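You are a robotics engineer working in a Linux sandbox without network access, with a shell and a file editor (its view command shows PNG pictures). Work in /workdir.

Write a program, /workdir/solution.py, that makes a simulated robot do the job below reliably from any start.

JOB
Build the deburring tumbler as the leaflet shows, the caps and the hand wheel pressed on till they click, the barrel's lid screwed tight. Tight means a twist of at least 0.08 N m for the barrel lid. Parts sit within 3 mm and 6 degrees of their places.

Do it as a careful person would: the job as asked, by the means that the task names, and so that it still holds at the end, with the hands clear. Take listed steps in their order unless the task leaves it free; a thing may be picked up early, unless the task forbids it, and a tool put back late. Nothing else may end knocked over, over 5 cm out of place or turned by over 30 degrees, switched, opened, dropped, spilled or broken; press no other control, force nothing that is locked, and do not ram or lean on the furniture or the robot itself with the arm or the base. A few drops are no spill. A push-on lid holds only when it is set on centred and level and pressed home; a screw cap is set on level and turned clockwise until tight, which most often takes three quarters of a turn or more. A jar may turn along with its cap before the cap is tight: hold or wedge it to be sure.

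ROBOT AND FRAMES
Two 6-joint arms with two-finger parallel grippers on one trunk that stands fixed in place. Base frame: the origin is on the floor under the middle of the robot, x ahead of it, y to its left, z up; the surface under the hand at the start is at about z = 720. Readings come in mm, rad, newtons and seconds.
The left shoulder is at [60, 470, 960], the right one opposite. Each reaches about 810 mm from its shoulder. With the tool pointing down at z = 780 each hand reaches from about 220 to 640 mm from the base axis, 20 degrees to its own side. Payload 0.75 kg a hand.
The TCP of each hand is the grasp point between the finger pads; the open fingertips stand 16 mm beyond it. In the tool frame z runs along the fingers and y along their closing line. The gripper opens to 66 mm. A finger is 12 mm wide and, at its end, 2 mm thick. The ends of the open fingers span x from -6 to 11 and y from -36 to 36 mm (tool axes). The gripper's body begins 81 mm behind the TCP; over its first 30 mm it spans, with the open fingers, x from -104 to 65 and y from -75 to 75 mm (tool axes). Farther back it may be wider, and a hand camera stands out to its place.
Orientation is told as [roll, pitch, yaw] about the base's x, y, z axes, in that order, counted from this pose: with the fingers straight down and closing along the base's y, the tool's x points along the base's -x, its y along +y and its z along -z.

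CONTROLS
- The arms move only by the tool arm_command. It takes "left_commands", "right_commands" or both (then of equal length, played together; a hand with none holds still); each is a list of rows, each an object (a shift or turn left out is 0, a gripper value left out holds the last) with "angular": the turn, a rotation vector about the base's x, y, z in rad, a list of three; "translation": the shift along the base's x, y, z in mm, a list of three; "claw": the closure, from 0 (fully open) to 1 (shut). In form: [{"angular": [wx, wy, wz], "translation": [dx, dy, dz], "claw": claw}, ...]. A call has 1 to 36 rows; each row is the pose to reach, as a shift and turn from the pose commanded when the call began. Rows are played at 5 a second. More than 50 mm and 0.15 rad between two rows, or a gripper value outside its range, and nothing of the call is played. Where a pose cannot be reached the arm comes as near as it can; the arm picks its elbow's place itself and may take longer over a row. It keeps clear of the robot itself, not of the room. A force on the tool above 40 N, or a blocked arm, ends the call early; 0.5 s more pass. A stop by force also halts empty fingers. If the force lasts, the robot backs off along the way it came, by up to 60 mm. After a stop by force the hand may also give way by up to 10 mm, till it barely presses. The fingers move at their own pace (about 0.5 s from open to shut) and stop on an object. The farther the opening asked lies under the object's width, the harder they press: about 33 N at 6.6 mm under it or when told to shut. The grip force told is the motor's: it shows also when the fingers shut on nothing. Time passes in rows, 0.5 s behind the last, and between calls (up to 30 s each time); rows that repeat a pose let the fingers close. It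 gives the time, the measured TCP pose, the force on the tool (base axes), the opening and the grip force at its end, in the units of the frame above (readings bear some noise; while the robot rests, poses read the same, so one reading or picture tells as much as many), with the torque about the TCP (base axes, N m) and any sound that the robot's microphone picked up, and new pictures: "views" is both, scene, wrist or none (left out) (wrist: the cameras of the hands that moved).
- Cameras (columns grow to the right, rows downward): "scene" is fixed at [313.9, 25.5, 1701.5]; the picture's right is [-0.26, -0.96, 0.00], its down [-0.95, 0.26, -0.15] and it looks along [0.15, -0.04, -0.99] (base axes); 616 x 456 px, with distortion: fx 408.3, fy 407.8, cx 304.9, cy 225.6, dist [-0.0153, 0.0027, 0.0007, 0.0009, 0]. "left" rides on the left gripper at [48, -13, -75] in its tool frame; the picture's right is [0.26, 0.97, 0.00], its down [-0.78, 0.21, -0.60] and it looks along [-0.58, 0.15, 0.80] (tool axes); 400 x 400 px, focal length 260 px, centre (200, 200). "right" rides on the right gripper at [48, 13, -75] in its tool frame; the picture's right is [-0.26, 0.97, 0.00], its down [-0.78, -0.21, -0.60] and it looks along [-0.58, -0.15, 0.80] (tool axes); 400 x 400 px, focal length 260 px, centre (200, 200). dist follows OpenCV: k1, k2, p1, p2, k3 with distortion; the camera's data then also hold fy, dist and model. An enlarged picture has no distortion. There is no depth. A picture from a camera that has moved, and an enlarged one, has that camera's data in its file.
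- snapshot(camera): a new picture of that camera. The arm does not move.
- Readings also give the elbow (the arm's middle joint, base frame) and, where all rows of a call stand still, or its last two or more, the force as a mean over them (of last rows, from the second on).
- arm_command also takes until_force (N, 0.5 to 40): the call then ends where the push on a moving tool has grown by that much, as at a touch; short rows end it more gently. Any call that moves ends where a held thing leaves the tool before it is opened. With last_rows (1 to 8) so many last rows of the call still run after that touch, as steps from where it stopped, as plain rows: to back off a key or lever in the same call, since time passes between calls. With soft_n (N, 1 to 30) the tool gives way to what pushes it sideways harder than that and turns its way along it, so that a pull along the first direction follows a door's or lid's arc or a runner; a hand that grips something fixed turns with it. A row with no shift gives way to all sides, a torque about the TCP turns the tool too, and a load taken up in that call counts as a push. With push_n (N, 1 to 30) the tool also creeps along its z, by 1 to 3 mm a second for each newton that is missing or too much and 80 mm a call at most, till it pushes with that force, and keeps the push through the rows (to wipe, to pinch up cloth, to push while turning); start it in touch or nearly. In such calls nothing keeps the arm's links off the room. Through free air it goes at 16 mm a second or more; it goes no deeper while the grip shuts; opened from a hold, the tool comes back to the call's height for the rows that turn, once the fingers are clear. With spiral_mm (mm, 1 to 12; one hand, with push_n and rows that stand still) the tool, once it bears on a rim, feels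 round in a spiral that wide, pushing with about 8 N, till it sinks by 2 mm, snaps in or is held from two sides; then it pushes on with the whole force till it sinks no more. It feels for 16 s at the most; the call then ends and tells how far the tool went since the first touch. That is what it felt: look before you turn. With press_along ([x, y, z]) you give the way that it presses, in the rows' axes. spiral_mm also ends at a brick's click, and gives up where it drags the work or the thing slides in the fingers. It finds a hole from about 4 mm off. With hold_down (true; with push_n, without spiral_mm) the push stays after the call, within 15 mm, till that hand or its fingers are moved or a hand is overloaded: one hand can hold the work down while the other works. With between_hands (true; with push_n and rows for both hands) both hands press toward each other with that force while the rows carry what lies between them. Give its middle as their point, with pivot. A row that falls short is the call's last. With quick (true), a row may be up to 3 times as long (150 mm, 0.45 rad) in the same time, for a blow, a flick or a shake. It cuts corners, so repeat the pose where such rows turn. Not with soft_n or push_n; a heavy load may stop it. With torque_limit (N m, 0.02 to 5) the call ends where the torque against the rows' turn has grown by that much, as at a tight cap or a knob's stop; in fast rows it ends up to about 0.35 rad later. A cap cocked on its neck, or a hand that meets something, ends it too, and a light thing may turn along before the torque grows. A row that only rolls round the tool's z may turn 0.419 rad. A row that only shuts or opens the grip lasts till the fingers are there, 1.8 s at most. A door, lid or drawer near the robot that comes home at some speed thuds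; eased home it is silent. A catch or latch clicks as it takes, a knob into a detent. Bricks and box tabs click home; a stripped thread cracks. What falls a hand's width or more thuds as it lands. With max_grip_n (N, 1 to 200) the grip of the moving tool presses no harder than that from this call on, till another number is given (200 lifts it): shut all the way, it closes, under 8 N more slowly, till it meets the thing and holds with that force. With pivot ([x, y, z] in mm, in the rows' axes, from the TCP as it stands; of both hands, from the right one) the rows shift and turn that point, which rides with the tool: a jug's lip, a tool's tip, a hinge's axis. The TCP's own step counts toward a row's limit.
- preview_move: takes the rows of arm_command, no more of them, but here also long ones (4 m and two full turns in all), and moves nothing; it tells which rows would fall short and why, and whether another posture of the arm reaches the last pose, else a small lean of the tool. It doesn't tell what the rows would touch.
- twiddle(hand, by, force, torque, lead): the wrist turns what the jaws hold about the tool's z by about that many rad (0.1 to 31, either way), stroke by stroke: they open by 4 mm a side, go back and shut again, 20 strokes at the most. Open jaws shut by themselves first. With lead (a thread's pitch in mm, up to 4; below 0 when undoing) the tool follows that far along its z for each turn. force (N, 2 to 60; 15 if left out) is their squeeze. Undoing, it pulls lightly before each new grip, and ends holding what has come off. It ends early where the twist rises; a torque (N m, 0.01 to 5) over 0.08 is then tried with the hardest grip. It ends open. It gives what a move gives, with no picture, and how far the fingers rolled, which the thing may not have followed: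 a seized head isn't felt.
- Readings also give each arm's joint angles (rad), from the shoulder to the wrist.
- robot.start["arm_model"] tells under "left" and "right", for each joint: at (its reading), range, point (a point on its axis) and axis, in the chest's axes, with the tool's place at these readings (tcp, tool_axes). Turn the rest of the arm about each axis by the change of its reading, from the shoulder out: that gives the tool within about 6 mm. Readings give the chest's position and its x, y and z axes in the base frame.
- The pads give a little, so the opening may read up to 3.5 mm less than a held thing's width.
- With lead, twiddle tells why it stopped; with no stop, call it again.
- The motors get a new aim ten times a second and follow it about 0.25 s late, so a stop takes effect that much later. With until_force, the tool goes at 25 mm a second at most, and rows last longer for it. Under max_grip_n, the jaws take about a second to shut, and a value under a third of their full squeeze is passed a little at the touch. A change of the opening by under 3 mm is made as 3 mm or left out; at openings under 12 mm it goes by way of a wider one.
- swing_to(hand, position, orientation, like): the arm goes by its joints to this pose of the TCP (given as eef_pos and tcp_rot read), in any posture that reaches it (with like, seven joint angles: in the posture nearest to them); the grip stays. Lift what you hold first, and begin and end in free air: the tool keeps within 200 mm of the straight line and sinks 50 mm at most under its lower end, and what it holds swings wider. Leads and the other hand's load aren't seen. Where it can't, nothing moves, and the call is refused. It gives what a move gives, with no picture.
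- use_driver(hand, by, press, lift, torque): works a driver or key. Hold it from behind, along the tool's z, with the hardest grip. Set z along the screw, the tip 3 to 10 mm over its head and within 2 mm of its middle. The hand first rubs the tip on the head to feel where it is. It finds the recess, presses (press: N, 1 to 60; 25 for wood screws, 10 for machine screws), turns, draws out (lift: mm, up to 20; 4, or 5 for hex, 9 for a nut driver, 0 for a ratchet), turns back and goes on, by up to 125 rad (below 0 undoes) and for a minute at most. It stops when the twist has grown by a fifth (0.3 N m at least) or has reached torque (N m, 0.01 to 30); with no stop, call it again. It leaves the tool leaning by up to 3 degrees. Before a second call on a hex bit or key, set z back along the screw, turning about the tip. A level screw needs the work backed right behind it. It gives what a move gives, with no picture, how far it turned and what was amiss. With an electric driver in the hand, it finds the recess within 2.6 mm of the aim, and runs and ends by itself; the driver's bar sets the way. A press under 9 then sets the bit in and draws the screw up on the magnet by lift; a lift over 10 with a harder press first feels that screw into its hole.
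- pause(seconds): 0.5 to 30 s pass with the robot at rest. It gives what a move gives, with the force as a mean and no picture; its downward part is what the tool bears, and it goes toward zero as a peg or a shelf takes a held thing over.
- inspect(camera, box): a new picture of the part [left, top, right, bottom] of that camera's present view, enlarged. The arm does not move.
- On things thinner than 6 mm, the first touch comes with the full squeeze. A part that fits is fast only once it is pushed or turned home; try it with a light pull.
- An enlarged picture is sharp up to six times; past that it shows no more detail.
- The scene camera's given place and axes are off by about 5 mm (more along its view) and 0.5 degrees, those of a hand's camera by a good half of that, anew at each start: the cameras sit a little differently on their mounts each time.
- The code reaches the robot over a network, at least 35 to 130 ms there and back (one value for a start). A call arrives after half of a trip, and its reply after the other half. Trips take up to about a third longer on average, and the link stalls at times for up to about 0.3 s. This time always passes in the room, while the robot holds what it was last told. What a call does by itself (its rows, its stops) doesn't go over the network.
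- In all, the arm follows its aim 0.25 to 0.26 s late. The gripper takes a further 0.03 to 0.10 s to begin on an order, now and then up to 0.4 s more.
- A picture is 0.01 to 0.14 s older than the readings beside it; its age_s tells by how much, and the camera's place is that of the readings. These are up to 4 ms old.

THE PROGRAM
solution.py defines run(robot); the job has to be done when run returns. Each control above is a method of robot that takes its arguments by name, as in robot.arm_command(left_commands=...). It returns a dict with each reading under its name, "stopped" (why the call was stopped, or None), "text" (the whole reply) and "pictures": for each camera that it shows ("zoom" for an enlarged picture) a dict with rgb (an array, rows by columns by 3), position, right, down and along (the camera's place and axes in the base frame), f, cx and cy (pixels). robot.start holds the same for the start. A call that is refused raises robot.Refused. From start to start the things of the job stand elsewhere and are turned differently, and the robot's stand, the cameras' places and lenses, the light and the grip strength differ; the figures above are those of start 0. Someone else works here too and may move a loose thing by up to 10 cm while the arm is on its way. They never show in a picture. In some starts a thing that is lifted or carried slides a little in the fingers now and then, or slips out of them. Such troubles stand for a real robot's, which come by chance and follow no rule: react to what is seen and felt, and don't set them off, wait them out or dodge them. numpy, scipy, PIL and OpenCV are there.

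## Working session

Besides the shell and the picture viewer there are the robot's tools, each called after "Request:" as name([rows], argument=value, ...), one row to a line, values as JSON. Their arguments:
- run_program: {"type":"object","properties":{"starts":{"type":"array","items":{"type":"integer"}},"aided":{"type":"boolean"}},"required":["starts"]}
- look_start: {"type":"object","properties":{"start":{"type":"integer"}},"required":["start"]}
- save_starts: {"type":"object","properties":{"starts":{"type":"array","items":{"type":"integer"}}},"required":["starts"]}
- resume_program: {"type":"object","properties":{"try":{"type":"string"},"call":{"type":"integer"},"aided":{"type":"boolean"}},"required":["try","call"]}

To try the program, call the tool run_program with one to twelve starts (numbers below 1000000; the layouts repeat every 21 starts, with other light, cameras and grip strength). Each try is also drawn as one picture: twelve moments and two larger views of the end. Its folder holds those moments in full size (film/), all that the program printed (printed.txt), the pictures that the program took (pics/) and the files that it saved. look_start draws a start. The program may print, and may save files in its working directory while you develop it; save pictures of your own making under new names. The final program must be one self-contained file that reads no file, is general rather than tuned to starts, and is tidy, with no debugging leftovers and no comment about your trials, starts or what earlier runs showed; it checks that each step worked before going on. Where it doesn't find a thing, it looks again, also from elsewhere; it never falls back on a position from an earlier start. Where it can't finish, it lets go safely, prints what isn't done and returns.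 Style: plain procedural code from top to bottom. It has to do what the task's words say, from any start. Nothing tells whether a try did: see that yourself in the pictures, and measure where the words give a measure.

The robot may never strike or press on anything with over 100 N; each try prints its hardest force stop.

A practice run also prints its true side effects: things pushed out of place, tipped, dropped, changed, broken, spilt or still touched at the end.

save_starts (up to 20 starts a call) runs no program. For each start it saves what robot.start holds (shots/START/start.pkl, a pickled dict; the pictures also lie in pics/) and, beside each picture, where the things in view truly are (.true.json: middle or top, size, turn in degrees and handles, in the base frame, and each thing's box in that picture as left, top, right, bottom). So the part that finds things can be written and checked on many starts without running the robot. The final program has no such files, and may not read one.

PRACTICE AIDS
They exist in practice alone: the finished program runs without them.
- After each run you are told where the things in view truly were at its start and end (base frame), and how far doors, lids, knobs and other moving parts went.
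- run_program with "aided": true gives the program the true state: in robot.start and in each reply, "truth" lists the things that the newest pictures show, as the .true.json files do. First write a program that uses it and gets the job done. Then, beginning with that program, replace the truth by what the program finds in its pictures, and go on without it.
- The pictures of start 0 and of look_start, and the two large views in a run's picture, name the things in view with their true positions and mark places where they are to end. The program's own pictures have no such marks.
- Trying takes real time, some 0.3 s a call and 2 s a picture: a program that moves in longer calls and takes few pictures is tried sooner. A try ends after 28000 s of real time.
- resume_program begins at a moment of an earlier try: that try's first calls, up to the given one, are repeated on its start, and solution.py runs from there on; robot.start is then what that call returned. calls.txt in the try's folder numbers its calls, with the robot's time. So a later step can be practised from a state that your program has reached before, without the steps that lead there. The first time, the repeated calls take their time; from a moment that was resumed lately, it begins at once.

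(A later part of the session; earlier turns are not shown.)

```bash
cd /workdir && ls && wc -l src/*.py dev/*.py exp/*.py tools/*.py && cat src/a_math.py src/b_shapes.py
```

```text
bak
calib.pkl
dev
exp
pics
runs
shots
solution.py
src
start0
tools
truth0.pkl
v
    86 src/a_math.py
   135 src/b_shapes.py
   219 src/c_vision.py
    88 src/d_arms.py
   200 src/e_world.py
   145 src/f_motion.py
   101 src/g_room.py
   137 src/h_planning.py
   108 src/i_handling.py
    68 src/j_fitting.py
    85 dev/dev.py
    24 dev/kin.py
    39 dev/lib0.py
    18 dev/load.py
     7 dev/pics.py
    21 dev/rec.py
    39 dev/vis0.py
     8 exp/common.py
    49 exp/e1.py
    29 exp/e2.py
    32 exp/e3.py
     8 exp/e4.py
    21 exp/e5.py
    14 exp/e6.py
    36 tools/basefit.py
     5 tools/build.py
    35 tools/calib0.py
    25 tools/calib1.py
    18 tools/colstat.py
    41 tools/dims.py
    25 tools/feas.py
    22 tools/feas2.py
    34 tools/fing.py
    60 tools/fing2.py
     9 tools/hand.py
    32 tools/lay.py
    16 tools/mont.py
     6 tools/rect.py
    14 tools/rect2.py
    34 tools/stiff.py
    16 tools/sys2.py
    26 tools/sys3.py
    39 tools/sys4.py
    17 tools/sys5.py
    21 tools/sys6.py
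    20 tools/sys7.py
    20 tools/sysid.py
     9 tools/t1.py
  2261 total
"""Builds the deburring tumbler in the order of its leaflet.

Lengths are in mm and angles in rad.  A pose is a 4 x 4 matrix in the robot's base frame.
"""
from functools import lru_cache
from types import SimpleNamespace

import cv2
import numpy as np
from scipy.optimize import least_squares
from scipy.spatial import ConvexHull
from scipy.spatial.transform import Rotation

S = SimpleNamespace()
HANDS = ("left", "right")
X, Y, Z = np.eye(3)
DEG = np.pi / 180


class Trouble(Exception):
    """A step did not work out."""


# ---------------------------------------------------------------- poses

def turn(vector):
    return cv2.Rodrigues(np.array(vector, float))[0]


def turn_vector(matrix):
    return Rotation.from_matrix(matrix).as_rotvec()


def pose(position=(0, 0, 0), rotation=np.eye(3)):
    result = np.eye(4)
    result[:3, :3] = rotation
    result[:3, 3] = position
    return result


def inverse(a):
    return pose(-a[:3, :3].T @ a[:3, 3], a[:3, :3].T)


def apply(a, points):
    return np.asarray(points, float) @ a[:3, :3].T + a[:3, 3]


def unit(vector):
    return vector / (np.linalg.norm(vector, axis=-1, keepdims=True) + 1e-12)


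def norm(vector):
    return float(np.linalg.norm(vector))


def wrap(angle, period=2 * np.pi):
    return (angle + period / 2) % period - period / 2


def angle_between(a, b):
    return float(np.arccos(np.clip(unit(a) @ unit(b), -1, 1)))


def turn_onto(a, b):
    """The smallest rotation that takes direction a to direction b."""
    return turn(unit(np.cross(a, b)) * angle_between(a, b))


def heading(vector):
    return float(np.arctan2(vector[1], vector[0]))


def nudged(a, step):
    """Pose a, shifted and turned about its own origin; the step is in base axes."""
    return pose(a[:3, 3] + step[:3], turn(step[3:]) @ a[:3, :3])


def difference(a, b):
    """The step that takes pose b to pose a."""
    return np.r_[a[:3, 3] - b[:3, 3], turn_vector(a[:3, :3] @ b[:3, :3].T)]


def shifted(a, shift):
    return pose(a[:3, 3] + shift, a[:3, :3])

# ---------------------------------------------------------------- shapes
# A shape has points on its edges (position, tangent, the normals of both faces, weight), round
# walls about its z axis, and convex solids that hide what lies behind them.

STEP = 1.5


def line(a, b, first, second, weight=1.0, trim=0.8):
    a, b = np.array(a, float), np.array(b, float)
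    length = norm(b - a)
    along = np.linspace(trim, length - trim, max(2, int((length - 2 * trim) / STEP) + 1))
    rest = np.r_[unit(b - a), first, second, weight]
    return np.c_[a + along[:, None] * unit(b - a), np.tile(rest, (len(along), 1))]


def rectangle(centre, half_x, half_y, face, outward=1, weight=1.0, trim=0.8):
    corners = np.array(centre) + np.array([[-1, -1, 0], [1, -1, 0], [1, 1, 0], [-1, 1, 0]]) * [half_x, half_y, 0]
    return np.vstack([line(corners[i], corners[(i + 1) % 4], face, outward * side, weight, trim)
                      for i, side in enumerate((-Y, X, Y, -X))])


def uprights(half_x, half_y, low, high, weight=1.0):
    return np.vstack([line([a * half_x, b * half_y, low], [a * half_x, b * half_y, high], a * X, b * Y, weight)
                      for a in (-1, 1) for b in (-1, 1)])


def circle(radius, height, first, second, weight=1.0):
    """The faces' normals are given as (outward, upward)."""
    angles = np.linspace(0, 2 * np.pi, int(2 * np.pi * radius / STEP), endpoint=False)
    out = np.c_[np.cos(angles), np.sin(angles), 0 * angles]
    return np.c_[out * radius + height * Z, np.cross(Z, out), unit(out * first[0] + Z * first[1]),
                 unit(out * second[0] + Z * second[1]), weight + 0 * angles]


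def corners(low, high):
    return np.array([[x, y, z] for x in (low[0], high[0]) for y in (low[1], high[1]) for z in (low[2], high[2])], float)


def drum(radius, low, high):
    angles = np.arange(16) * np.pi / 8
    return np.array([[radius * np.cos(a), radius * np.sin(a), z] for a in angles for z in (low, high)])


def make_shape(edges, bodies, tubes=(), tint=None, crease=0.7):
    solids = [np.unique(np.round(ConvexHull(body).equations, 6), axis=0) for body in bodies]
    points = np.vstack(bodies)
    middle = (points.min(0) + points.max(0)) / 2
    return SimpleNamespace(edges=np.vstack(edges) if edges else np.zeros((0, 13)), solids=solids, bodies=bodies,
                           tubes=tubes, tint=tint, crease=crease, middle=middle,
                           radius=np.linalg.norm(points - middle, axis=1).max())


def disc(radius, low, high, weight=1.0):
    """Both rims of a round body."""
    return np.vstack([circle(radius, low, (1, 0), (0, -1), weight), circle(radius, high, (1, 0), (0, 1), weight)])


def block_shape(slot=4.6, floor=33.5):
    edges = [uprights(7.95, 11.95, 0, 46), rectangle([0, 0, 0], 7.95, 11.95, -Z)]
    for side in (-1, 1):
        edges.append(rectangle([0, side * (11.95 + slot) / 2, 45.95], 7.95, (11.95 - slot) / 2, Z))
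        edges += [line([end * 7.95, side * slot, floor + slot], [end * 7.95, side * slot, 46], end * X, -side * Y, 0.6)
                  for end in (-1, 1)]
    return make_shape(edges, [corners([-8, -12, 0], [8, 12, floor]), corners([-8, -12, 0], [8, -slot, 46]),
                              corners([-8, slot, 0], [8, 12, 46])], tint="pale", crease=0.5)


def cap_shape(length=10.85, width=14.85, leg=12.25, lip=5.0):
    edges = [rectangle([0, 0, 11.9], length, width, Z), uprights(length, width, 0, 11.9, 0.7)]
    for side in (-1, 1):
        edges += [line([-length, side * width, 0], [length, side * width, 0], side * Y, -Z),
                  line([side * length, -leg, lip], [side * length, leg, lip], side * X, -Z, 0.6)]
        edges += [line([end * length, side * leg, 0], [end * length, side * leg, lip], end * X, -side * Y, 0.6)
                  for end in (-1, 1)]
    return make_shape(edges, [corners([-11, -15, lip], [11, 15, 12]), corners([-11, -15, 0], [11, -leg, 12]),
                              corners([-11, leg, 0], [11, 15, 12])], tint="orange")


def roller_shape(end, tint):
    """The axis is z, from the short end to the end given."""
    parts = [(9, -46, 46), (12.5, -49, -46), (12.5, 46, 49), (5, -63.3, 63.3), (4, -81, end)]
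    edges = [disc(12.5, -49, -46), disc(12.5, 46, 49), disc(5, -63.3, 63.3, 0.6), disc(4, -81, end)]
    tubes = [(9, -46, 46, 1.0), (5, -63.3, -49, 0.6), (5, 49, 63.3, 0.6), (4, -81, -63.3, 0.6), (4, 63.3, end, 0.6)]
    return make_shape(edges, [drum(*part) for part in parts], tubes, tint)


def barrel_shape(wall=82.0, shoulder=85.0, flat=25.0, neck=13.0, top=96.6):
    edges = [circle(28, 0.5, (1, 0), (0, -1)), circle(28, wall, (1, 0), (0.7, 0.7)),
             circle(flat, shoulder, (0.7, 0.7), (0, 1), 0.6), circle(neck, top, (1, 0), (0, 1))]
    return make_shape(edges, [np.vstack([drum(28, 0, wall), drum(flat, 0, shoulder)]), drum(neck, shoulder, top)],
                      [(28, 1, wall, 1.0), (neck, shoulder, top, 1.0)], "yellow", 0.5)


def wheel_shape(rim=19.4, hub=8.0, under=6.0):
    return make_shape([disc(rim, under, 17.9), circle(hub, 0, (1, 0), (0, -1))], [drum(20, under, 18), drum(hub, 0, under)],
                      [(rim, under, 18, 1.0), (hub, 0, under, 1.0)], "black", 0.3)


def lid_shape(rim=16.45, top=13.9):
    return make_shape([disc(rim, 0, top)], [drum(16.5, 0, 14)], [(rim, 0, top, 1.0)], "black", 0.4)


def pan_shape(length=51.5, width=28.5, top=19.2):
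    edges = [rectangle([0, 0, top], length, width, Z, trim=4), rectangle([0, 0, 0.5], length, width, -Z, weight=0.3, trim=4)]
    return make_shape(edges, [corners([-length, -width, 0], [length, width, 20])], crease=0.15)


@lru_cache(maxsize=None)
def finger_shape(width):
    """Both fingers in the tool's frame."""
    edges, bodies = [], []
    for side in (-1, 1):
        spots = np.array([[-1.3, 0, 16], [9.17, 0.31, 16], [-24.3, 6.22, -50], [17.81, 21.99, -30], [9.17, 0, 16],
                          [-1.3, 0.5, 16], [-12, 22, -30], [32, 6, -46], [20, 26, -50], [-14, 26, -50]])
        spots[:, 1] = side * (spots[:, 1] + width / 2 + 0.14)
        bodies.append(spots)
        edges += [line(spots[0], spots[4], -side * Y, Z), line(spots[0], spots[2], -side * Y, -X),
                  line(spots[1], spots[3], X, side * Y)]
    return make_shape(edges, bodies)


HAND = make_shape([], [corners([-22, -60, -73], [24, 60, -50]), corners([-24, -76, -97], [26, 76, -73]),
                       corners([-106, -26, -137], [-24, 26, -95]), corners([47, -22, -93], [66, 22, -71]),
                       corners([-32, -30, -220], [28, 30, -97])])
SOCKETS = [(-72.0, 21.0), (-72.0, -21.0), (72.0, 21.0), (72.0, -21.0)]
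BASE = make_shape(
    [rectangle([0, 0, 20], 87.9, 55.9, Z), rectangle([0, 0, 0], 88, 56, -Z, weight=0.3), uprights(87.9, 55.9, 0, 20),
     rectangle([0, 0, 20], 52.7, 29.7, Z, -1, trim=4)]
    + [rectangle([x, y, 20], 8.55, 12.55, Z, -1, trim=1.5) for x, y in SOCKETS],
    [corners([-88, -56, 0], [88, 56, 20])], tint="blue")
REST = make_shape([], [corners([x - 5, -45, 0], [x + 5, 45, 22]) for x in (-57, 57)] + [corners([-62, -45, 0], [62, 45, 3])])
LEAFLET = make_shape([], [np.array([[x, y, z] for x in (-210, 210) for y, z in ((0, 0), (150, 265), (193, 0))], float)])
SHAPES = {"base": BASE, "pan": pan_shape(), "block": block_shape(), "drive": roller_shape(103, None),
          "idle": roller_shape(81, None), "cap": cap_shape(), "wheel": wheel_shape(), "barrel": barrel_shape(),
          "lid": lid_shape()}
```

```bash
cd /workdir && cat src/c_vision.py src/d_arms.py
```

```text
# ---------------------------------------------------------------- pictures

WOOD = np.array([1.26, 1.0, 0.69])
BLURS = (1.0, 2.0, 4.0)


def make_view(picture, camera, place=None):
    """A picture with the pose of its camera; the colour cast is taken out."""
    image = picture["rgb"].astype(np.float32)
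    focal, centre = float(picture["f"]), np.array([picture["cx"], picture["cy"]], float)
    if picture.get("dist") is not None:
        lens = np.array([[focal, 0, centre[0]], [0, picture.get("fy", focal), centre[1]], [0, 0, 1]])
        plain = np.array([[focal, 0, centre[0]], [0, focal, centre[1]], [0, 0, 1]])
        image = cv2.undistort(image, lens, np.array(picture["dist"], float), None, plain)
    if place is None:
        axes = np.c_[picture["right"], picture["down"], picture["along"]]
        place = pose(picture["position"], Rotation.from_matrix(axes).as_matrix())
    return SimpleNamespace(image=image * S.balance[camera], focal=focal, centre=centre, place=place,
                           camera=camera, maps={})


def project(view, points):
    local = apply(inverse(view.place), points)
    return local[..., :2] / np.maximum(local[..., 2:], 1.0) * view.focal + view.centre


def rays(view, pixels):
    pixels = np.asarray(pixels, float)
    local = np.concatenate([(pixels - view.centre) / view.focal, np.ones(pixels.shape[:-1] + (1,))], -1)
    return local @ view.place[:3, :3].T


def on_level(view, pixels, height):
    along = rays(view, pixels)
    return view.place[:3, 3] + along * (height - view.place[2, 3]) / along[..., 2:]


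def in_frame(view, pixels, margin=4):
    size = np.array(view.image.shape[1::-1])
    return np.all((pixels > margin) & (pixels < size - 1 - margin), axis=-1)


def lookup(image, pixels):
    grid = pixels.reshape(pixels.shape[0], -1, 2).astype(np.float32)
    values = cv2.remap(image, grid, None, cv2.INTER_LINEAR, borderMode=cv2.BORDER_CONSTANT)
    return values.reshape(pixels.shape[:-1] + image.shape[2:])


def ramp(value, low, high):
    return np.clip((value - low) / (high - low), 0, 1)


def likeness(view, tint):
    """How much each pixel has the colour of a part, from 0 to 1."""
    if tint not in view.maps:
        r, g, b = cv2.split(cv2.GaussianBlur(view.image, (0, 0), 1.0) + 4)
        if tint == "blue":
            result = ramp((b - r) / (b + r), 0.04, 0.16)
        elif tint == "orange":
            result = ramp((r - g) / (r + g), 0.17, 0.26) * ramp((r - b) / (r + b), 0.25, 0.38)
        elif tint == "red":
            result = ramp((r - g) / (r + g), 0.16, 0.26) * ramp((g - b) / (g + b), 0.2, 0.1)
        elif tint == "yellow":
            result = ramp((g - b) / (g + b), 0.3, 0.42) * ramp((r - g) / (r + g), 0.19, 0.14)
        elif tint == "black":
            result = ramp(np.maximum(r, g) / np.percentile(r, 80), 0.62, 0.42) * ramp(abs(b - r) / (b + r), 0.32, 0.22)
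        elif tint == "pale":
            result = ramp((r - b) / (r + b), 0.22, 0.13) * ramp((b - r) / (b + r), 0.2, 0.1) \
                * ramp(g / np.percentile(g, 70), 0.35, 0.6)
        else:
            result = np.ones_like(r)
        view.maps[tint] = result.astype(np.float32)
    return view.maps[tint]


def edge_map(view, blur):
    """Strength and direction of the edges at one scale, as a vector of twice the edge's angle."""
    if blur not in view.maps:
        smooth = cv2.GaussianBlur(view.image, (0, 0), blur)
        level = cv2.GaussianBlur(view.image.mean(2), (0, 0), 3 + blur) + 25
        gx = cv2.Sobel(smooth, cv2.CV_32F, 1, 0) / level[..., None] * (blur + 0.6) / 8
        gy = cv2.Sobel(smooth, cv2.CV_32F, 0, 1) / level[..., None] * (blur + 0.6) / 8
        xx, xy, yy = (gx * gx).sum(2), (gx * gy).sum(2), (gy * gy).sum(2)
        total = xx + yy
        scale = 1 / (np.sqrt(total) + 1e-6) / (np.sqrt(total) + 0.12)
        view.maps[blur] = np.dstack([(xx - yy) * scale, 2 * xy * scale]).astype(np.float32)
    return view.maps[blur]


# ---------------------------------------------------------------- matching a shape to a picture

def hidden(eye, points, blockers, margin):
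    """Which points lie behind one of the (shape, pose) pairs."""
    result = np.zeros(len(points), bool)
    for shape, place in blockers:
        back = inverse(place)
        start, ends = apply(back, eye), apply(back, points)
        for planes in shape.solids:
            a = planes[:, :3] @ start + planes[:, 3] - margin
            b = ends @ planes[:, :3].T + planes[:, 3] - margin
            cut = a / np.where(abs(a - b) < 1e-9, 1e-9, a - b)
            enter = np.where((a > 0) & (b <= 0), cut, 0).max(1)
            leave = np.where((a <= 0) & (b > 0), cut, 1).min(1)
            result |= (enter < leave) & ~((a > 0) & (b > 0)).any(1)
    return result


def visible_edges(view, shape, place, blockers, margin=4):
    """Points on the edges in sight: position, tangent, way into the part (base axes) and weight."""
    eye = apply(inverse(place), view.place[:3, 3])
    rows = [shape.edges]
    for radius, low, high, weight in shape.tubes:
        spread = np.arccos(min(1.0, radius / max(np.hypot(eye[0], eye[1]), 1e-6)))
        for side in (-1, 1):
            angle = heading(eye) + side * spread
            out = np.array([np.cos(angle), np.sin(angle), 0])
            rows.append(line(out * radius + low * Z, out * radius + high * Z, unit(eye), out, weight))
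    rows = np.vstack(rows)
    to_eye = unit(eye - rows[:, :3])
    first, second = (rows[:, 6:9] * to_eye).sum(1), (rows[:, 9:12] * to_eye).sum(1)
    inward = -np.where((first < second)[:, None], rows[:, 6:9], rows[:, 9:12])
    weight = rows[:, 12] * np.where(np.minimum(first, second) > 0.05, shape.crease, 1.0)
    weight = weight * np.linalg.norm(np.cross(rows[:, 3:6], to_eye), axis=1)
    points = apply(place, rows[:, :3])
    keep = (np.maximum(first, second) > 0.08) & (weight > 0.05) & in_frame(view, project(view, points), margin)
    keep &= (points - view.place[:3, 3]) @ view.place[:3, 2] > 20
    keep[keep] = ~hidden(view.place[:3, 3], points[keep], [(shape, place)], -0.35)
    keep[keep] = ~hidden(view.place[:3, 3], points[keep], blockers, 0.6)
    rotation = place[:3, :3].T
    return points[keep], rows[keep, 3:6] @ rotation, inward[keep] @ rotation, weight[keep]


def edge_geometry(view, points, tangents, inward, pivot):
    """Pixels, outward normals, pixels per mm, and how the pixels move with a step about the pivot."""
    local = apply(inverse(view.place), points)
    scale = view.focal / local[:, 2]
    axes = view.place[:3, :3].T
    slope = (axes[None, :2] - (local[:, :2] / local[:, 2:])[:, :, None] * axes[2]) * scale[:, None, None]
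    normals = unit(np.einsum("nij,nj->ni", slope, tangents))[:, ::-1] * [1, -1]
    normals *= np.where(np.einsum("ni,nij,nj->n", normals, slope, inward) > 0, -1, 1)[:, None]
    motion = np.concatenate([slope, np.cross((points - pivot)[:, None], slope)], axis=2)
    return local[:, :2] * scale[:, None] + view.centre, normals, scale, motion


def search(view, shape, place, covariance, blockers):
    """The likeliest step of the shape, from many trial steps drawn from its uncertainty."""
    points, tangents, inward, weight = visible_edges(view, shape, place, blockers, margin=-10)
    if len(points) < 8:
        return np.zeros(6)
    some = slice(None, None, len(points) // 140 + 1)
    pixels, normals, _, motion = edge_geometry(view, points[some], tangents[some], inward[some], place[:3, 3])
    weight = weight[some] / weight[some].sum()
    values, vectors = np.linalg.eigh(covariance)
    root = vectors * np.sqrt(np.maximum(values, 0))
    _, spread, ways = np.linalg.svd(np.einsum("ni,nij->nj", normals, motion) @ root * np.sqrt(weight)[:, None],
                                    full_matrices=False)
    if spread[0] < 0.7:
        return np.zeros(6)
    root = root @ ways.T
    motion = (motion @ root).reshape(-1, 6).T
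    doubled = np.c_[normals[:, 0] ** 2 - normals[:, 1] ** 2, 2 * normals[:, 0] * normals[:, 1]]
    random = np.random.default_rng(0)
    trials = random.normal(size=(int(np.clip(60 * spread[0] ** 1.5, 300, 4000)), 6)) * 1.25
    trials[0] = 0
    levels = [blur for blur in BLURS[::-1] if blur < max(spread[0] / 1.5, 1.5)]
    for blur, jitter in [(b, j) for b in levels for j in (1.2, 0.6)] + [(BLURS[0], 0)]:
        moved = pixels + (trials @ motion).reshape(len(trials), -1, 2)
        fit = np.maximum((lookup(edge_map(view, blur), moved) * doubled).sum(2), 0)
        if shape.tint:
            fit = (fit + 0.15) * (0.35 + 0.65 * lookup(likeness(view, shape.tint), moved - normals * (1.5 + blur)))
        score = fit @ weight - 0.006 * (trials ** 2).sum(1)
        best = trials[np.argsort(-score)[:25]]
        reach = np.minimum(jitter * blur / np.maximum(spread, 1e-6), 0.6)
        trials = np.vstack([best, np.repeat(best, 24, axis=0) + random.normal(size=(600, 6)) * reach * 0.7])
    return root @ best[0]


def match(view, shape, place, covariance, blockers=()):
    """Fits a shape's edges.  Gives the step from place, the evidence as a matrix, and the share of edges found."""
    step = search(view, shape, place, covariance, blockers)
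    prior = np.linalg.inv(covariance)
    smooth = cv2.GaussianBlur(view.image, (0, 0), 0.7)
    evidence, share, length = np.zeros((6, 6)), 0.0, 0.0
    for window in (2.0, 1.5, 1.2, 1.0):
        now = nudged(place, step)
        points, tangents, inward, weight = visible_edges(view, shape, now, blockers)
        if len(points) < 8:
            return np.zeros(6), np.zeros((6, 6)), 0.0, 0.0
        pixels, normals, scale, motion = edge_geometry(view, points, tangents, inward, now[:3, 3])
        motion = np.einsum("ni,nij->nj", normals, motion)
        offsets = np.arange(-8, 8.1, 0.5)
        across = pixels[:, None] + normals[:, None] * offsets[:, None]
        sideways = (normals[:, ::-1] * [1, -1])[:, None]
        profile = sum(lookup(smooth, across + sideways * k) for k in (-2, -1, 0, 1, 2)) / 5
        slope = np.linalg.norm(profile[:, 2:] - profile[:, :-2], axis=2)
        slope *= in_frame(view, across, 1)[:, 2:] & in_frame(view, across, 1)[:, :-2]
        slope /= profile[:, 12:21].mean((1, 2))[:, None] + 25
        slope = np.maximum(slope - np.percentile(slope, 30, axis=1)[:, None], 0)
        offsets = offsets[1:-1]
        width = window * np.hypot(0.9, 0.22 * scale)[:, None]
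        peak = (slope * np.exp(-0.5 * (offsets / width) ** 2)).argmax(1)
        found = offsets[peak]
        for _ in range(3):
            near = slope ** 2 * np.exp(-0.5 * ((offsets - found[:, None]) / 1.3) ** 2) + 1e-12
            found = (near * offsets).sum(1) / near.sum(1)
        strength = slope[np.arange(len(peak)), peak]
        sure = strength ** 2 / (strength ** 2 + 0.025 ** 2)
        noise = np.hypot(0.35, 0.13 * scale)
        change = np.zeros(6)
        for _ in range(4):
            miss = (found - motion @ change) / noise
            trust = weight * sure / (1 + (miss / (1.2 * window)) ** 2) ** 2 / noise ** 2 * STEP / 12
            evidence = motion.T @ (motion * trust[:, None])
            change = np.linalg.solve(evidence + prior, motion.T @ (trust * found) - prior @ step)
        step = difference(nudged(now, change), place)
        share = float((weight * sure * (abs(miss) < 2.5)).sum() / weight.sum())
        length = float(weight.sum() * STEP)
    return step, evidence, share, length


# ---------------------------------------------------------------- the arms' geometry

JOINTS = [0, 1, 3, 4, 5, 6]
FLIP = np.diag([-1.0, 1.0, -1.0])


def chain(arm, joints):
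    """The tool's pose, and each joint's axis and a point on it."""
    motion, axes, points = np.eye(4), np.empty((6, 3)), np.empty((6, 3))
    for i in range(6):
        axes[i], points[i] = motion[:3, :3] @ arm.axes[i], apply(motion, arm.points[i])
        rotation = turn(arm.axes[i] * joints[i])
        motion = motion @ pose(arm.points[i] - rotation @ arm.points[i], rotation)
    return motion @ arm.tool, axes, points


def forward(arm, joints):
    return chain(arm, joints)[0]


def jacobian(arm, joints, pivot=None):
    tool, axes, points = chain(arm, joints)
    return np.vstack([np.cross(axes, (tool[:3, 3] if pivot is None else pivot) - points).T, axes.T])


def make_arm(model, chest):
    at = np.array(model["at"])[JOINTS]
    axes = Rotation.from_matrix(np.array(model["tool_axes"]).T).as_matrix()
    arm = SimpleNamespace(axes=unit(np.array(model["axis"])[JOINTS]) @ chest[:3, :3].T,
                          points=apply(chest, np.array(model["point"])[JOINTS]), tool=chest @ pose(model["tcp"], axes),
                          limits=np.array(model["range"])[JOINTS], joints=at, offsets=np.zeros(6),
                          aim=at, wish=at, bias=np.zeros(6), in_step=False)
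    arm.tool, arm.axes, arm.points = chain(arm, -at)
    arm.shoulder = arm.points[1]
    arm.upper, arm.lower = arm.points[2] - arm.points[1], arm.points[4] - arm.points[2]
    arm.wrist = apply(inverse(arm.tool), arm.points[4])
    return arm


def refine(arm, target, joints, roll=None):
    """The joints near the given ones that bring the tool to the target.

    Where the wrist is nearly straight, the forearm stays near the given roll and the tool's axes give way.
    """
    weights = np.array([1, 1, 1, 30, 30, 30])
    keep = np.diag([0, 0, 0, 0 if roll is None else 3.0, 0, 0])
    for _ in range(12):
        slope = jacobian(arm, joints) * weights[:, None]
        miss = difference(target, forward(arm, joints)) * weights
        step = np.linalg.solve(slope.T @ slope + keep + 0.1 * np.eye(6), slope.T @ miss + keep @ ((roll or 0) - joints))
        joints = joints + step * min(1.0, 0.4 / (abs(step).max() + 1e-9))
        if abs(step).max() < 2e-5:
            break
    return joints


def posture(arm, target, near, reach, margin):
    """Joints that bring the tool to the target with the elbow up, or None."""
    way = apply(target, arm.wrist) - arm.shoulder
    span, flat, upper, lower = norm(way), norm(way[:2]), norm(arm.upper), norm(arm.lower)
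    if not 200 < span < reach:
        return None
    rise = np.arctan2(way[2], flat) + np.arccos((upper ** 2 + span ** 2 - lower ** 2) / (2 * upper * span))
    fall = np.arctan2(way[2] - upper * np.sin(rise), flat - upper * np.cos(rise))
    ahead = np.cross(arm.axes[1], Z)
    second = np.arctan2(arm.upper[2], arm.upper @ ahead) - rise
    third = wrap(np.arctan2(arm.lower[2], arm.lower @ ahead) - fall - second)
    joints = np.array([wrap(heading(way) - heading(ahead)) * arm.axes[0, 2], second, third, 0, 0, 0])
    tool, axes, _ = chain(arm, joints)
    frame = np.c_[axes[3], axes[4], np.cross(axes[3], axes[4])]
    m = frame.T @ target[:3, :3] @ tool[:3, :3].T @ frame
    roll, bend, spin = np.arctan2(m[1, 0], -m[2, 0]), np.arccos(np.clip(m[0, 0], -1, 1)), np.arctan2(m[0, 1], m[0, 2])
    if abs(wrap(roll - near[3])) > np.pi / 2:
        roll, bend, spin = wrap(roll + np.pi), -bend, wrap(spin + np.pi)
    joints[3:] = roll, bend, spin
    if np.any(joints - arm.offsets < arm.limits[:, 0] + margin) or np.any(joints - arm.offsets > arm.limits[:, 1] - margin):
        return None
    return joints


def aimed(azimuth, tilt, spin=0.0):
    """The tool's axes: fingers down, swung outward by tilt, facing along azimuth, spun about the fingers."""
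    return turn(Z * azimuth) @ turn(-Y * tilt) @ FLIP @ turn(Z * spin)


def bearing(hand, point):
    return heading(point - S.arms[hand].shoulder)
```

```bash
cd /workdir && cat src/e_world.py src/f_motion.py
```

```text
# ---------------------------------------------------------------- what is where
# Each thing has a pose relative to its parent: the table, the base, or a hand.  One Kalman filter holds
# the errors of all these poses (in each thing's own axes) and the offsets of the arms' joints.

def spread(shift, angle):
    return np.r_[np.broadcast_to(shift, 3), np.broadcast_to(angle, 3) * DEG]


def new_slot(sigma):
    start = len(S.covariance)
    S.covariance = np.pad(S.covariance, (0, 6))
    S.covariance[start:, start:] = np.diag(np.square(sigma))
    return slice(start, start + 6)


def settle(name, parent, local, sigma, shape=None):
    """Takes a thing to be at this pose in its parent, whatever was known before."""
    if name not in S.things:
        S.things[name] = SimpleNamespace(slot=new_slot(sigma), shape=shape)
    thing = S.things[name]
    thing.parent, thing.local = parent, local
    S.covariance[thing.slot], S.covariance[:, thing.slot] = 0, 0
    loosen(name, sigma)


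def loosen(name, sigma):
    slot = S.things[name].slot
    S.covariance[slot, slot] += np.diag(np.square(sigma))


def place(name):
    if name is None:
        return np.eye(4)
    if name in HANDS:
        return forward(S.arms[name], S.arms[name].joints + S.arms[name].offsets) @ S.things[name].local
    return place(S.things[name].parent) @ S.things[name].local


def middle(name):
    return apply(place(name), S.things[name].shape.middle)


def lever(frame, pivot):
    """Takes a step in a frame's own axes to a step about the pivot, in base axes."""
    rotation = frame[:3, :3]
    return np.block([[rotation, np.cross(rotation.T, pivot - frame[:3, 3]).T], [np.zeros((3, 3)), rotation]])


def sensitivity(name, pivot):
    """How a thing moves with each of the filter's unknowns."""
    result = np.zeros((6, len(S.covariance)))
    while name is not None:
        result[:, S.things[name].slot] = lever(place(name), pivot)
        if name in HANDS:
            arm = S.arms[name]
            result[:, arm.slot] = jacobian(arm, arm.joints + arm.offsets, pivot)
        name = S.things[name].parent
    return result


def relative(name, other):
    pivot = place(name)[:3, 3]
    return sensitivity(name, pivot) - sensitivity(other, pivot)


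def doubt(name, other):
    """The covariance of one thing's pose as seen from another."""
    slope = relative(name, other)
    return slope @ S.covariance @ slope.T


def learn(slope, evidence, pull):
    """Takes in a measurement of slope @ unknowns, given as an information matrix and vector."""
    cross = S.covariance @ slope.T
    gain = cross @ np.linalg.inv(np.eye(len(slope)) + evidence @ slope @ cross)
    change = gain @ pull
    S.covariance = S.covariance - gain @ evidence @ cross.T
    S.covariance = (S.covariance + S.covariance.T) / 2
    for thing in S.things.values():
        step = change[thing.slot]
        thing.local = thing.local @ pose(step[:3], turn(step[3:]))
    for arm in S.arms.values():
        arm.offsets = arm.offsets + change[arm.slot]


def rewrite(name, rows):
    """Makes a thing's errors the given combination of the present unknowns."""
    change = np.eye(len(S.covariance))
    change[S.things[name].slot] = rows
    S.covariance = change @ S.covariance @ change.T


def adopt(name, parent):
    """From now on the thing moves with this parent."""
    now, thing = place(name), S.things[name]
    rewrite(name, np.linalg.solve(lever(now, now[:3, 3]), relative(name, parent)))
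    thing.parent, thing.local = parent, inverse(place(parent)) @ now


def relabel(name, change):
    """Gives a thing other axes, as its symmetry allows."""
    thing = S.things[name]
    rows = np.zeros((6, len(S.covariance)))
    rows[:, thing.slot] = np.linalg.inv(lever(change, np.zeros(3)))
    rewrite(name, rows)
    thing.local = thing.local @ change


def take_readings(reply):
    S.readings.update({key: value for key, value in reply.items() if key != "pictures"})
    for hand in HANDS:
        if hand + "_eef_pos" not in reply:
            continue
        arm, thing = S.arms[hand], S.things[hand]
        told = pose(reply[hand + "_eef_pos"], Rotation.from_euler("xyz", reply[hand + "_tcp_rot"]).as_matrix() @ FLIP)
        joints = np.array(reply[hand + "_joint angles"])[JOINTS]
        joints = refine(arm, told, joints, joints[3])
        kept = np.exp(-norm(joints - arm.joints) / 0.6)
        arm.joints, arm.told = joints, told
        rewrite(hand, np.eye(len(S.covariance))[thing.slot] * kept)
        loosen(hand, FLEX * np.sqrt(1 - kept ** 2))
        thing.local = nudged(np.eye(4), difference(thing.local, np.eye(4)) * kept)
        if reply[hand + "_grip_width"] != arm.width:
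            arm.width = reply[hand + "_grip_width"]
            S.things[hand + " fingers"].shape = finger_shape(arm.width)
    return reply


FLEX = spread(0.7, 0.25)


def set_up(robot):
    start = robot.start
    S.robot, S.readings, S.things, S.arms, S.covariance = robot, {}, {}, {}, np.zeros((0, 0))
    S.balance = {camera: np.ones(3, np.float32) for camera in HANDS + ("scene",)}
    S.lenses = {camera: make_view(picture, camera) for camera, picture in start["pictures"].items()}
    chest = pose(start["chest position"], Rotation.from_matrix(np.array(start["chest axes"]).T).as_matrix())
    for hand in HANDS:
        arm = S.arms[hand] = make_arm(start["arm_model"][hand], chest)
        arm.slot, arm.width = new_slot(np.array([1.2, 1.5, 1.5, 2.8, 2.8, 2.8]) * DEG), None
        settle(hand, None, np.eye(4), FLEX, HAND)
        settle(hand + " fingers", hand, np.eye(4), np.zeros(6))
    take_readings(start)
    for hand in HANDS:
        settle(hand + " camera", hand, inverse(S.arms[hand].told) @ S.lenses[hand].place, spread(3.0, 0.3))
    settle("scene camera", None, S.lenses["scene"].place, spread([5, 5, 10], 0.5))
    settle("table", None, pose([0, 0, TABLE]), spread([0, 0, 2], 0))


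TABLE = 720.0


# ---------------------------------------------------------------- looking

def snapshot(camera):
    return make_view(take_readings(S.robot.snapshot(camera=camera))["pictures"][camera], camera)


def close_up(camera, points, border=8.0):
    """An enlarged picture that holds the points, with a border in mm."""
    lens = S.lenses[camera]
    lens.place = place(camera + " camera")
    pixels = project(lens, points)
    size = np.array(lens.image.shape[1::-1], float)
    extent = np.ptp(pixels, axis=0) + 2 * border * lens.focal / norm(np.mean(points, 0) - lens.place[:3, 3])
    box = size * np.clip((extent / size).max(), 1 / 6, 1)
    low = np.clip((pixels.min(0) + pixels.max(0) - box) / 2, 0, size - box)
    reply = S.robot.inspect(camera=camera, box=[int(value) for value in np.r_[low, low + box]])
    return make_view(reply["pictures"]["zoom"], camera)


def in_the_way(view, name):
    """The other things that may hide part of this one."""
    eye, target, own = view.place[:3, 3], middle(name), S.things[name].shape.radius
    result = []
    for other, thing in S.things.items():
        if thing.shape and other not in (name, view.camera):
            along = np.clip((middle(other) - eye) @ unit(target - eye), 0, norm(target - eye))
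            if norm(middle(other) - eye - along * unit(target - eye)) < own + thing.shape.radius:
                result.append((thing.shape, place(other)))
    return result


def observe(view, name, least=0.4):
    """Fits a thing in a picture and learns from it.  Gives the share of its edges found, None if out of sight."""
    view.place = place(view.camera + " camera")
    slope = relative(name, view.camera + " camera")
    shape, ray = S.things[name].shape, middle(name) - view.place[:3, 3]
    errors = np.hstack([np.diag(spread(0.08, 0.06 + 3 / shape.radius)), np.r_[ray * 0.12 / shape.radius, 0, 0, 0][:, None]])
    errors = lever(pose(middle(name)), place(name)[:3, 3]) @ errors
    floor = errors @ errors.T
    prior = slope @ S.covariance @ slope.T + floor
    step, evidence, share, length = match(view, shape, place(name), prior, in_the_way(view, name))
    if length < 15:
        return None
    if share >= least:
        soften = np.linalg.inv(np.eye(6) + evidence @ floor)
        learn(slope, soften @ evidence, soften @ (evidence + np.linalg.inv(prior)) @ step)
    return share

# ---------------------------------------------------------------- moving
# A joint moves only when its aim leads it by its friction's worth, so each aim is set ahead by that much.

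STIFFNESS = np.array([72.0, 195.0, 175.0, 40.0, 42.0, 20.0])


def slack(joints):
    """The middle and the half width of the range of leads under which each joint stands still."""
    load = np.sin(joints[1] + 0.2)
    high = np.array([2.4, -2 - 3.6 * load, 1 - 3.7 * load, 3, 1 + 6 * load, 3]) * 1e-3
    low = np.array([-2.4, -18 - 25.5 * load, -12 - 8 * load, -2.5, -5, -3]) * 1e-3
    return (high + low) / 2, (high - low) / 2


def joints_for(hand, target, near=None):
    """The readings at which the hand truly is at the target."""
    arm = S.arms[hand]
    flange = target @ inverse(S.things[hand].local)
    near = (arm.joints if near is None else near) + arm.offsets
    joints = posture(arm, flange, near, 603.0, -0.02)
    if joints is None:
        raise Trouble(f"the {hand} arm cannot reach {np.round(target[:3, 3])}")
    return refine(arm, flange, joints, near[3]) - arm.offsets


def command(aims, claw=None, **options):
    """Plays a list of joint aims for each hand that is given."""
    for hand, path in aims.items():
        start = forward(S.arms[hand], S.arms[hand].aim)
        steps = [difference(forward(S.arms[hand], joints), start) for joints in path]
        options[hand + "_commands"] = [dict(translation=step[:3].tolist(), angular=step[3:].tolist(),
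                                            **({} if claw is None else {"claw": claw})) for step in steps]
    reply = take_readings(S.robot.arm_command(**options))
    for hand, path in aims.items():
        arm = S.arms[hand]
        arm.aim = path[-1]
        if reply["stopped"] or "push_n" in options:
            arm.aim, arm.bias, arm.in_step = arm.joints + slack(arm.joints)[0], np.zeros(6), False
    return reply


def take_aim(hand):
    """Makes the commanded pose known again, in free air."""
    arm = S.arms[hand]
    if not arm.in_step:
        arm.aim = arm.joints + slack(arm.joints)[0]
        aim = forward(arm, arm.aim)
        take_readings(S.robot.swing_to(hand=hand, position=aim[:3, 3].tolist(), like=S.readings[hand + "_joint angles"],
                                       orientation=Rotation.from_matrix(aim[:3, :3] @ FLIP).as_euler("xyz").tolist()))
        arm.in_step = True


def lead(hand, path, start):
    """The aims under which the joints follow a path."""
    centre, band = slack(start)
    share, aims = np.clip((S.arms[hand].aim - S.arms[hand].bias - start - centre) / band, -1, 1), []
    for last, joints in zip([start, *path], path):
        centre, band = slack(joints)
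        share = np.clip(share + (joints - last) / 0.0012, -1, 1)
        aims.append(joints + centre + share * band)
    return aims


def paced(hand, path, pace):
    """Points along a joint path, one for each row, that start and stop gently."""
    poses = [forward(S.arms[hand], joints) for joints in path]
    steps = np.array([difference(b, a) for a, b in zip(poses, poses[1:])])
    rows = np.r_[0, np.cumsum(np.max([np.linalg.norm(steps[:, :3], axis=1) / pace,
                                      np.linalg.norm(steps[:, 3:], axis=1) / min(0.1, pace / 150),
                                      abs(np.diff(path, axis=0)).max(1) / 0.15], axis=0) + 1e-6)]
    count = int(np.ceil(rows[-1])) + 2
    speed = np.minimum(1.0, np.minimum(np.arange(count) + 1, count - np.arange(count)) / 3)
    marks = np.cumsum(speed) / speed.sum() * rows[-1]
    return np.array([np.interp(marks, rows, column) for column in np.transpose(path)]).T


def follow(hand, path, pace=30.0, claw=None, bias=np.zeros(6)):
    """Moves along a joint path, at about pace mm a row.  The bias is a further lead, which makes a force."""
    arm = S.arms[hand]
    aims = lead(hand, paced(hand, path, pace), path[0])
    aims = aims + np.linspace(arm.bias, bias, min(len(aims), 3) + 1)[np.minimum(np.arange(len(aims)) + 1, 3)]
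    arm.wish, arm.bias = path[-1], bias
    for part in np.array_split(aims, (len(aims) + 35) // 36):
        reply = command({hand: part}, claw)
        if reply["stopped"]:
            raise Trouble(f"the {hand} arm was stopped: {reply['stopped']}")


def straight(hand, start, targets):
    """A joint path that takes the tool along lines from one pose to the next."""
    path = [start]
    for target in targets:
        now = forward(S.arms[hand], path[-1] + S.arms[hand].offsets) @ S.things[hand].local
        step = difference(target, now)
        count = int(max(norm(step[:3]) / 20, norm(step[3:]) / 0.08)) + 1
        for share in np.arange(1, count + 1) / count:
            path.append(joints_for(hand, nudged(now, step * share), path[-1]))
    return path


def move(hand, target, pace=15.0, claw=None):
    follow(hand, straight(hand, S.arms[hand].joints, [target]), pace, claw)


def press(hand, targets, force, point, pace=1.5):
    """Goes through poses while pushing with a force (N) at a point."""
    arm = S.arms[hand]
    bias = jacobian(arm, arm.joints + arm.offsets, point)[:3].T @ force / 1000 / STIFFNESS
    follow(hand, straight(hand, arm.wish, targets), pace, bias=bias)


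def relax(hand):
    """Stops pressing, and stays."""
    arm = S.arms[hand]
    command({hand: [arm.joints + slack(arm.joints)[0]] * 2})
    arm.wish, arm.bias = arm.joints, np.zeros(6)


def trim(hand, target, tolerance=(1.0, 1.0, 1.5), tries=5):
    """Corrects the hand's pose in small steps, each time moving only the joints that are off."""
    arm = S.arms[hand]
    extra = np.zeros(6)
    for _ in range(tries):
        miss = difference(target, place(hand))
        if np.all(abs(miss[:3]) < tolerance) and norm(miss[3:]) < 0.7 * DEG:
            return
        before, (centre, band) = arm.joints, slack(arm.joints)
        slope = jacobian(arm, arm.joints) / np.r_[np.broadcast_to(tolerance, 3), [0.6 * DEG] * 3][:, None]
        wanted, chosen = miss / np.r_[np.broadcast_to(tolerance, 3), [0.6 * DEG] * 3], np.ones(6, bool)
        for _ in range(6):
            step = np.zeros(6)
            step[chosen] = np.linalg.solve(slope[:, chosen].T @ slope[:, chosen] + 400 * np.eye(chosen.sum()),
                                           slope[:, chosen].T @ wanted)
            least = np.where(chosen, abs(step), 1).argmin()
            if abs(step[least]) > 0.002 or chosen.sum() == 1:
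                break
            chosen[least] = False
        command({hand: [before + step + centre + np.sign(step) * (band + extra)]})
        arm.wish = arm.joints
        extra = np.where(chosen & (abs(arm.joints - before) < 0.3 * abs(step)), extra + 0.002, 0)


def set_claw(hand, width, **options):
    return command({hand: [S.arms[hand].aim]}, float(np.clip(1 - width / 66, 0, 1)), **options)
```

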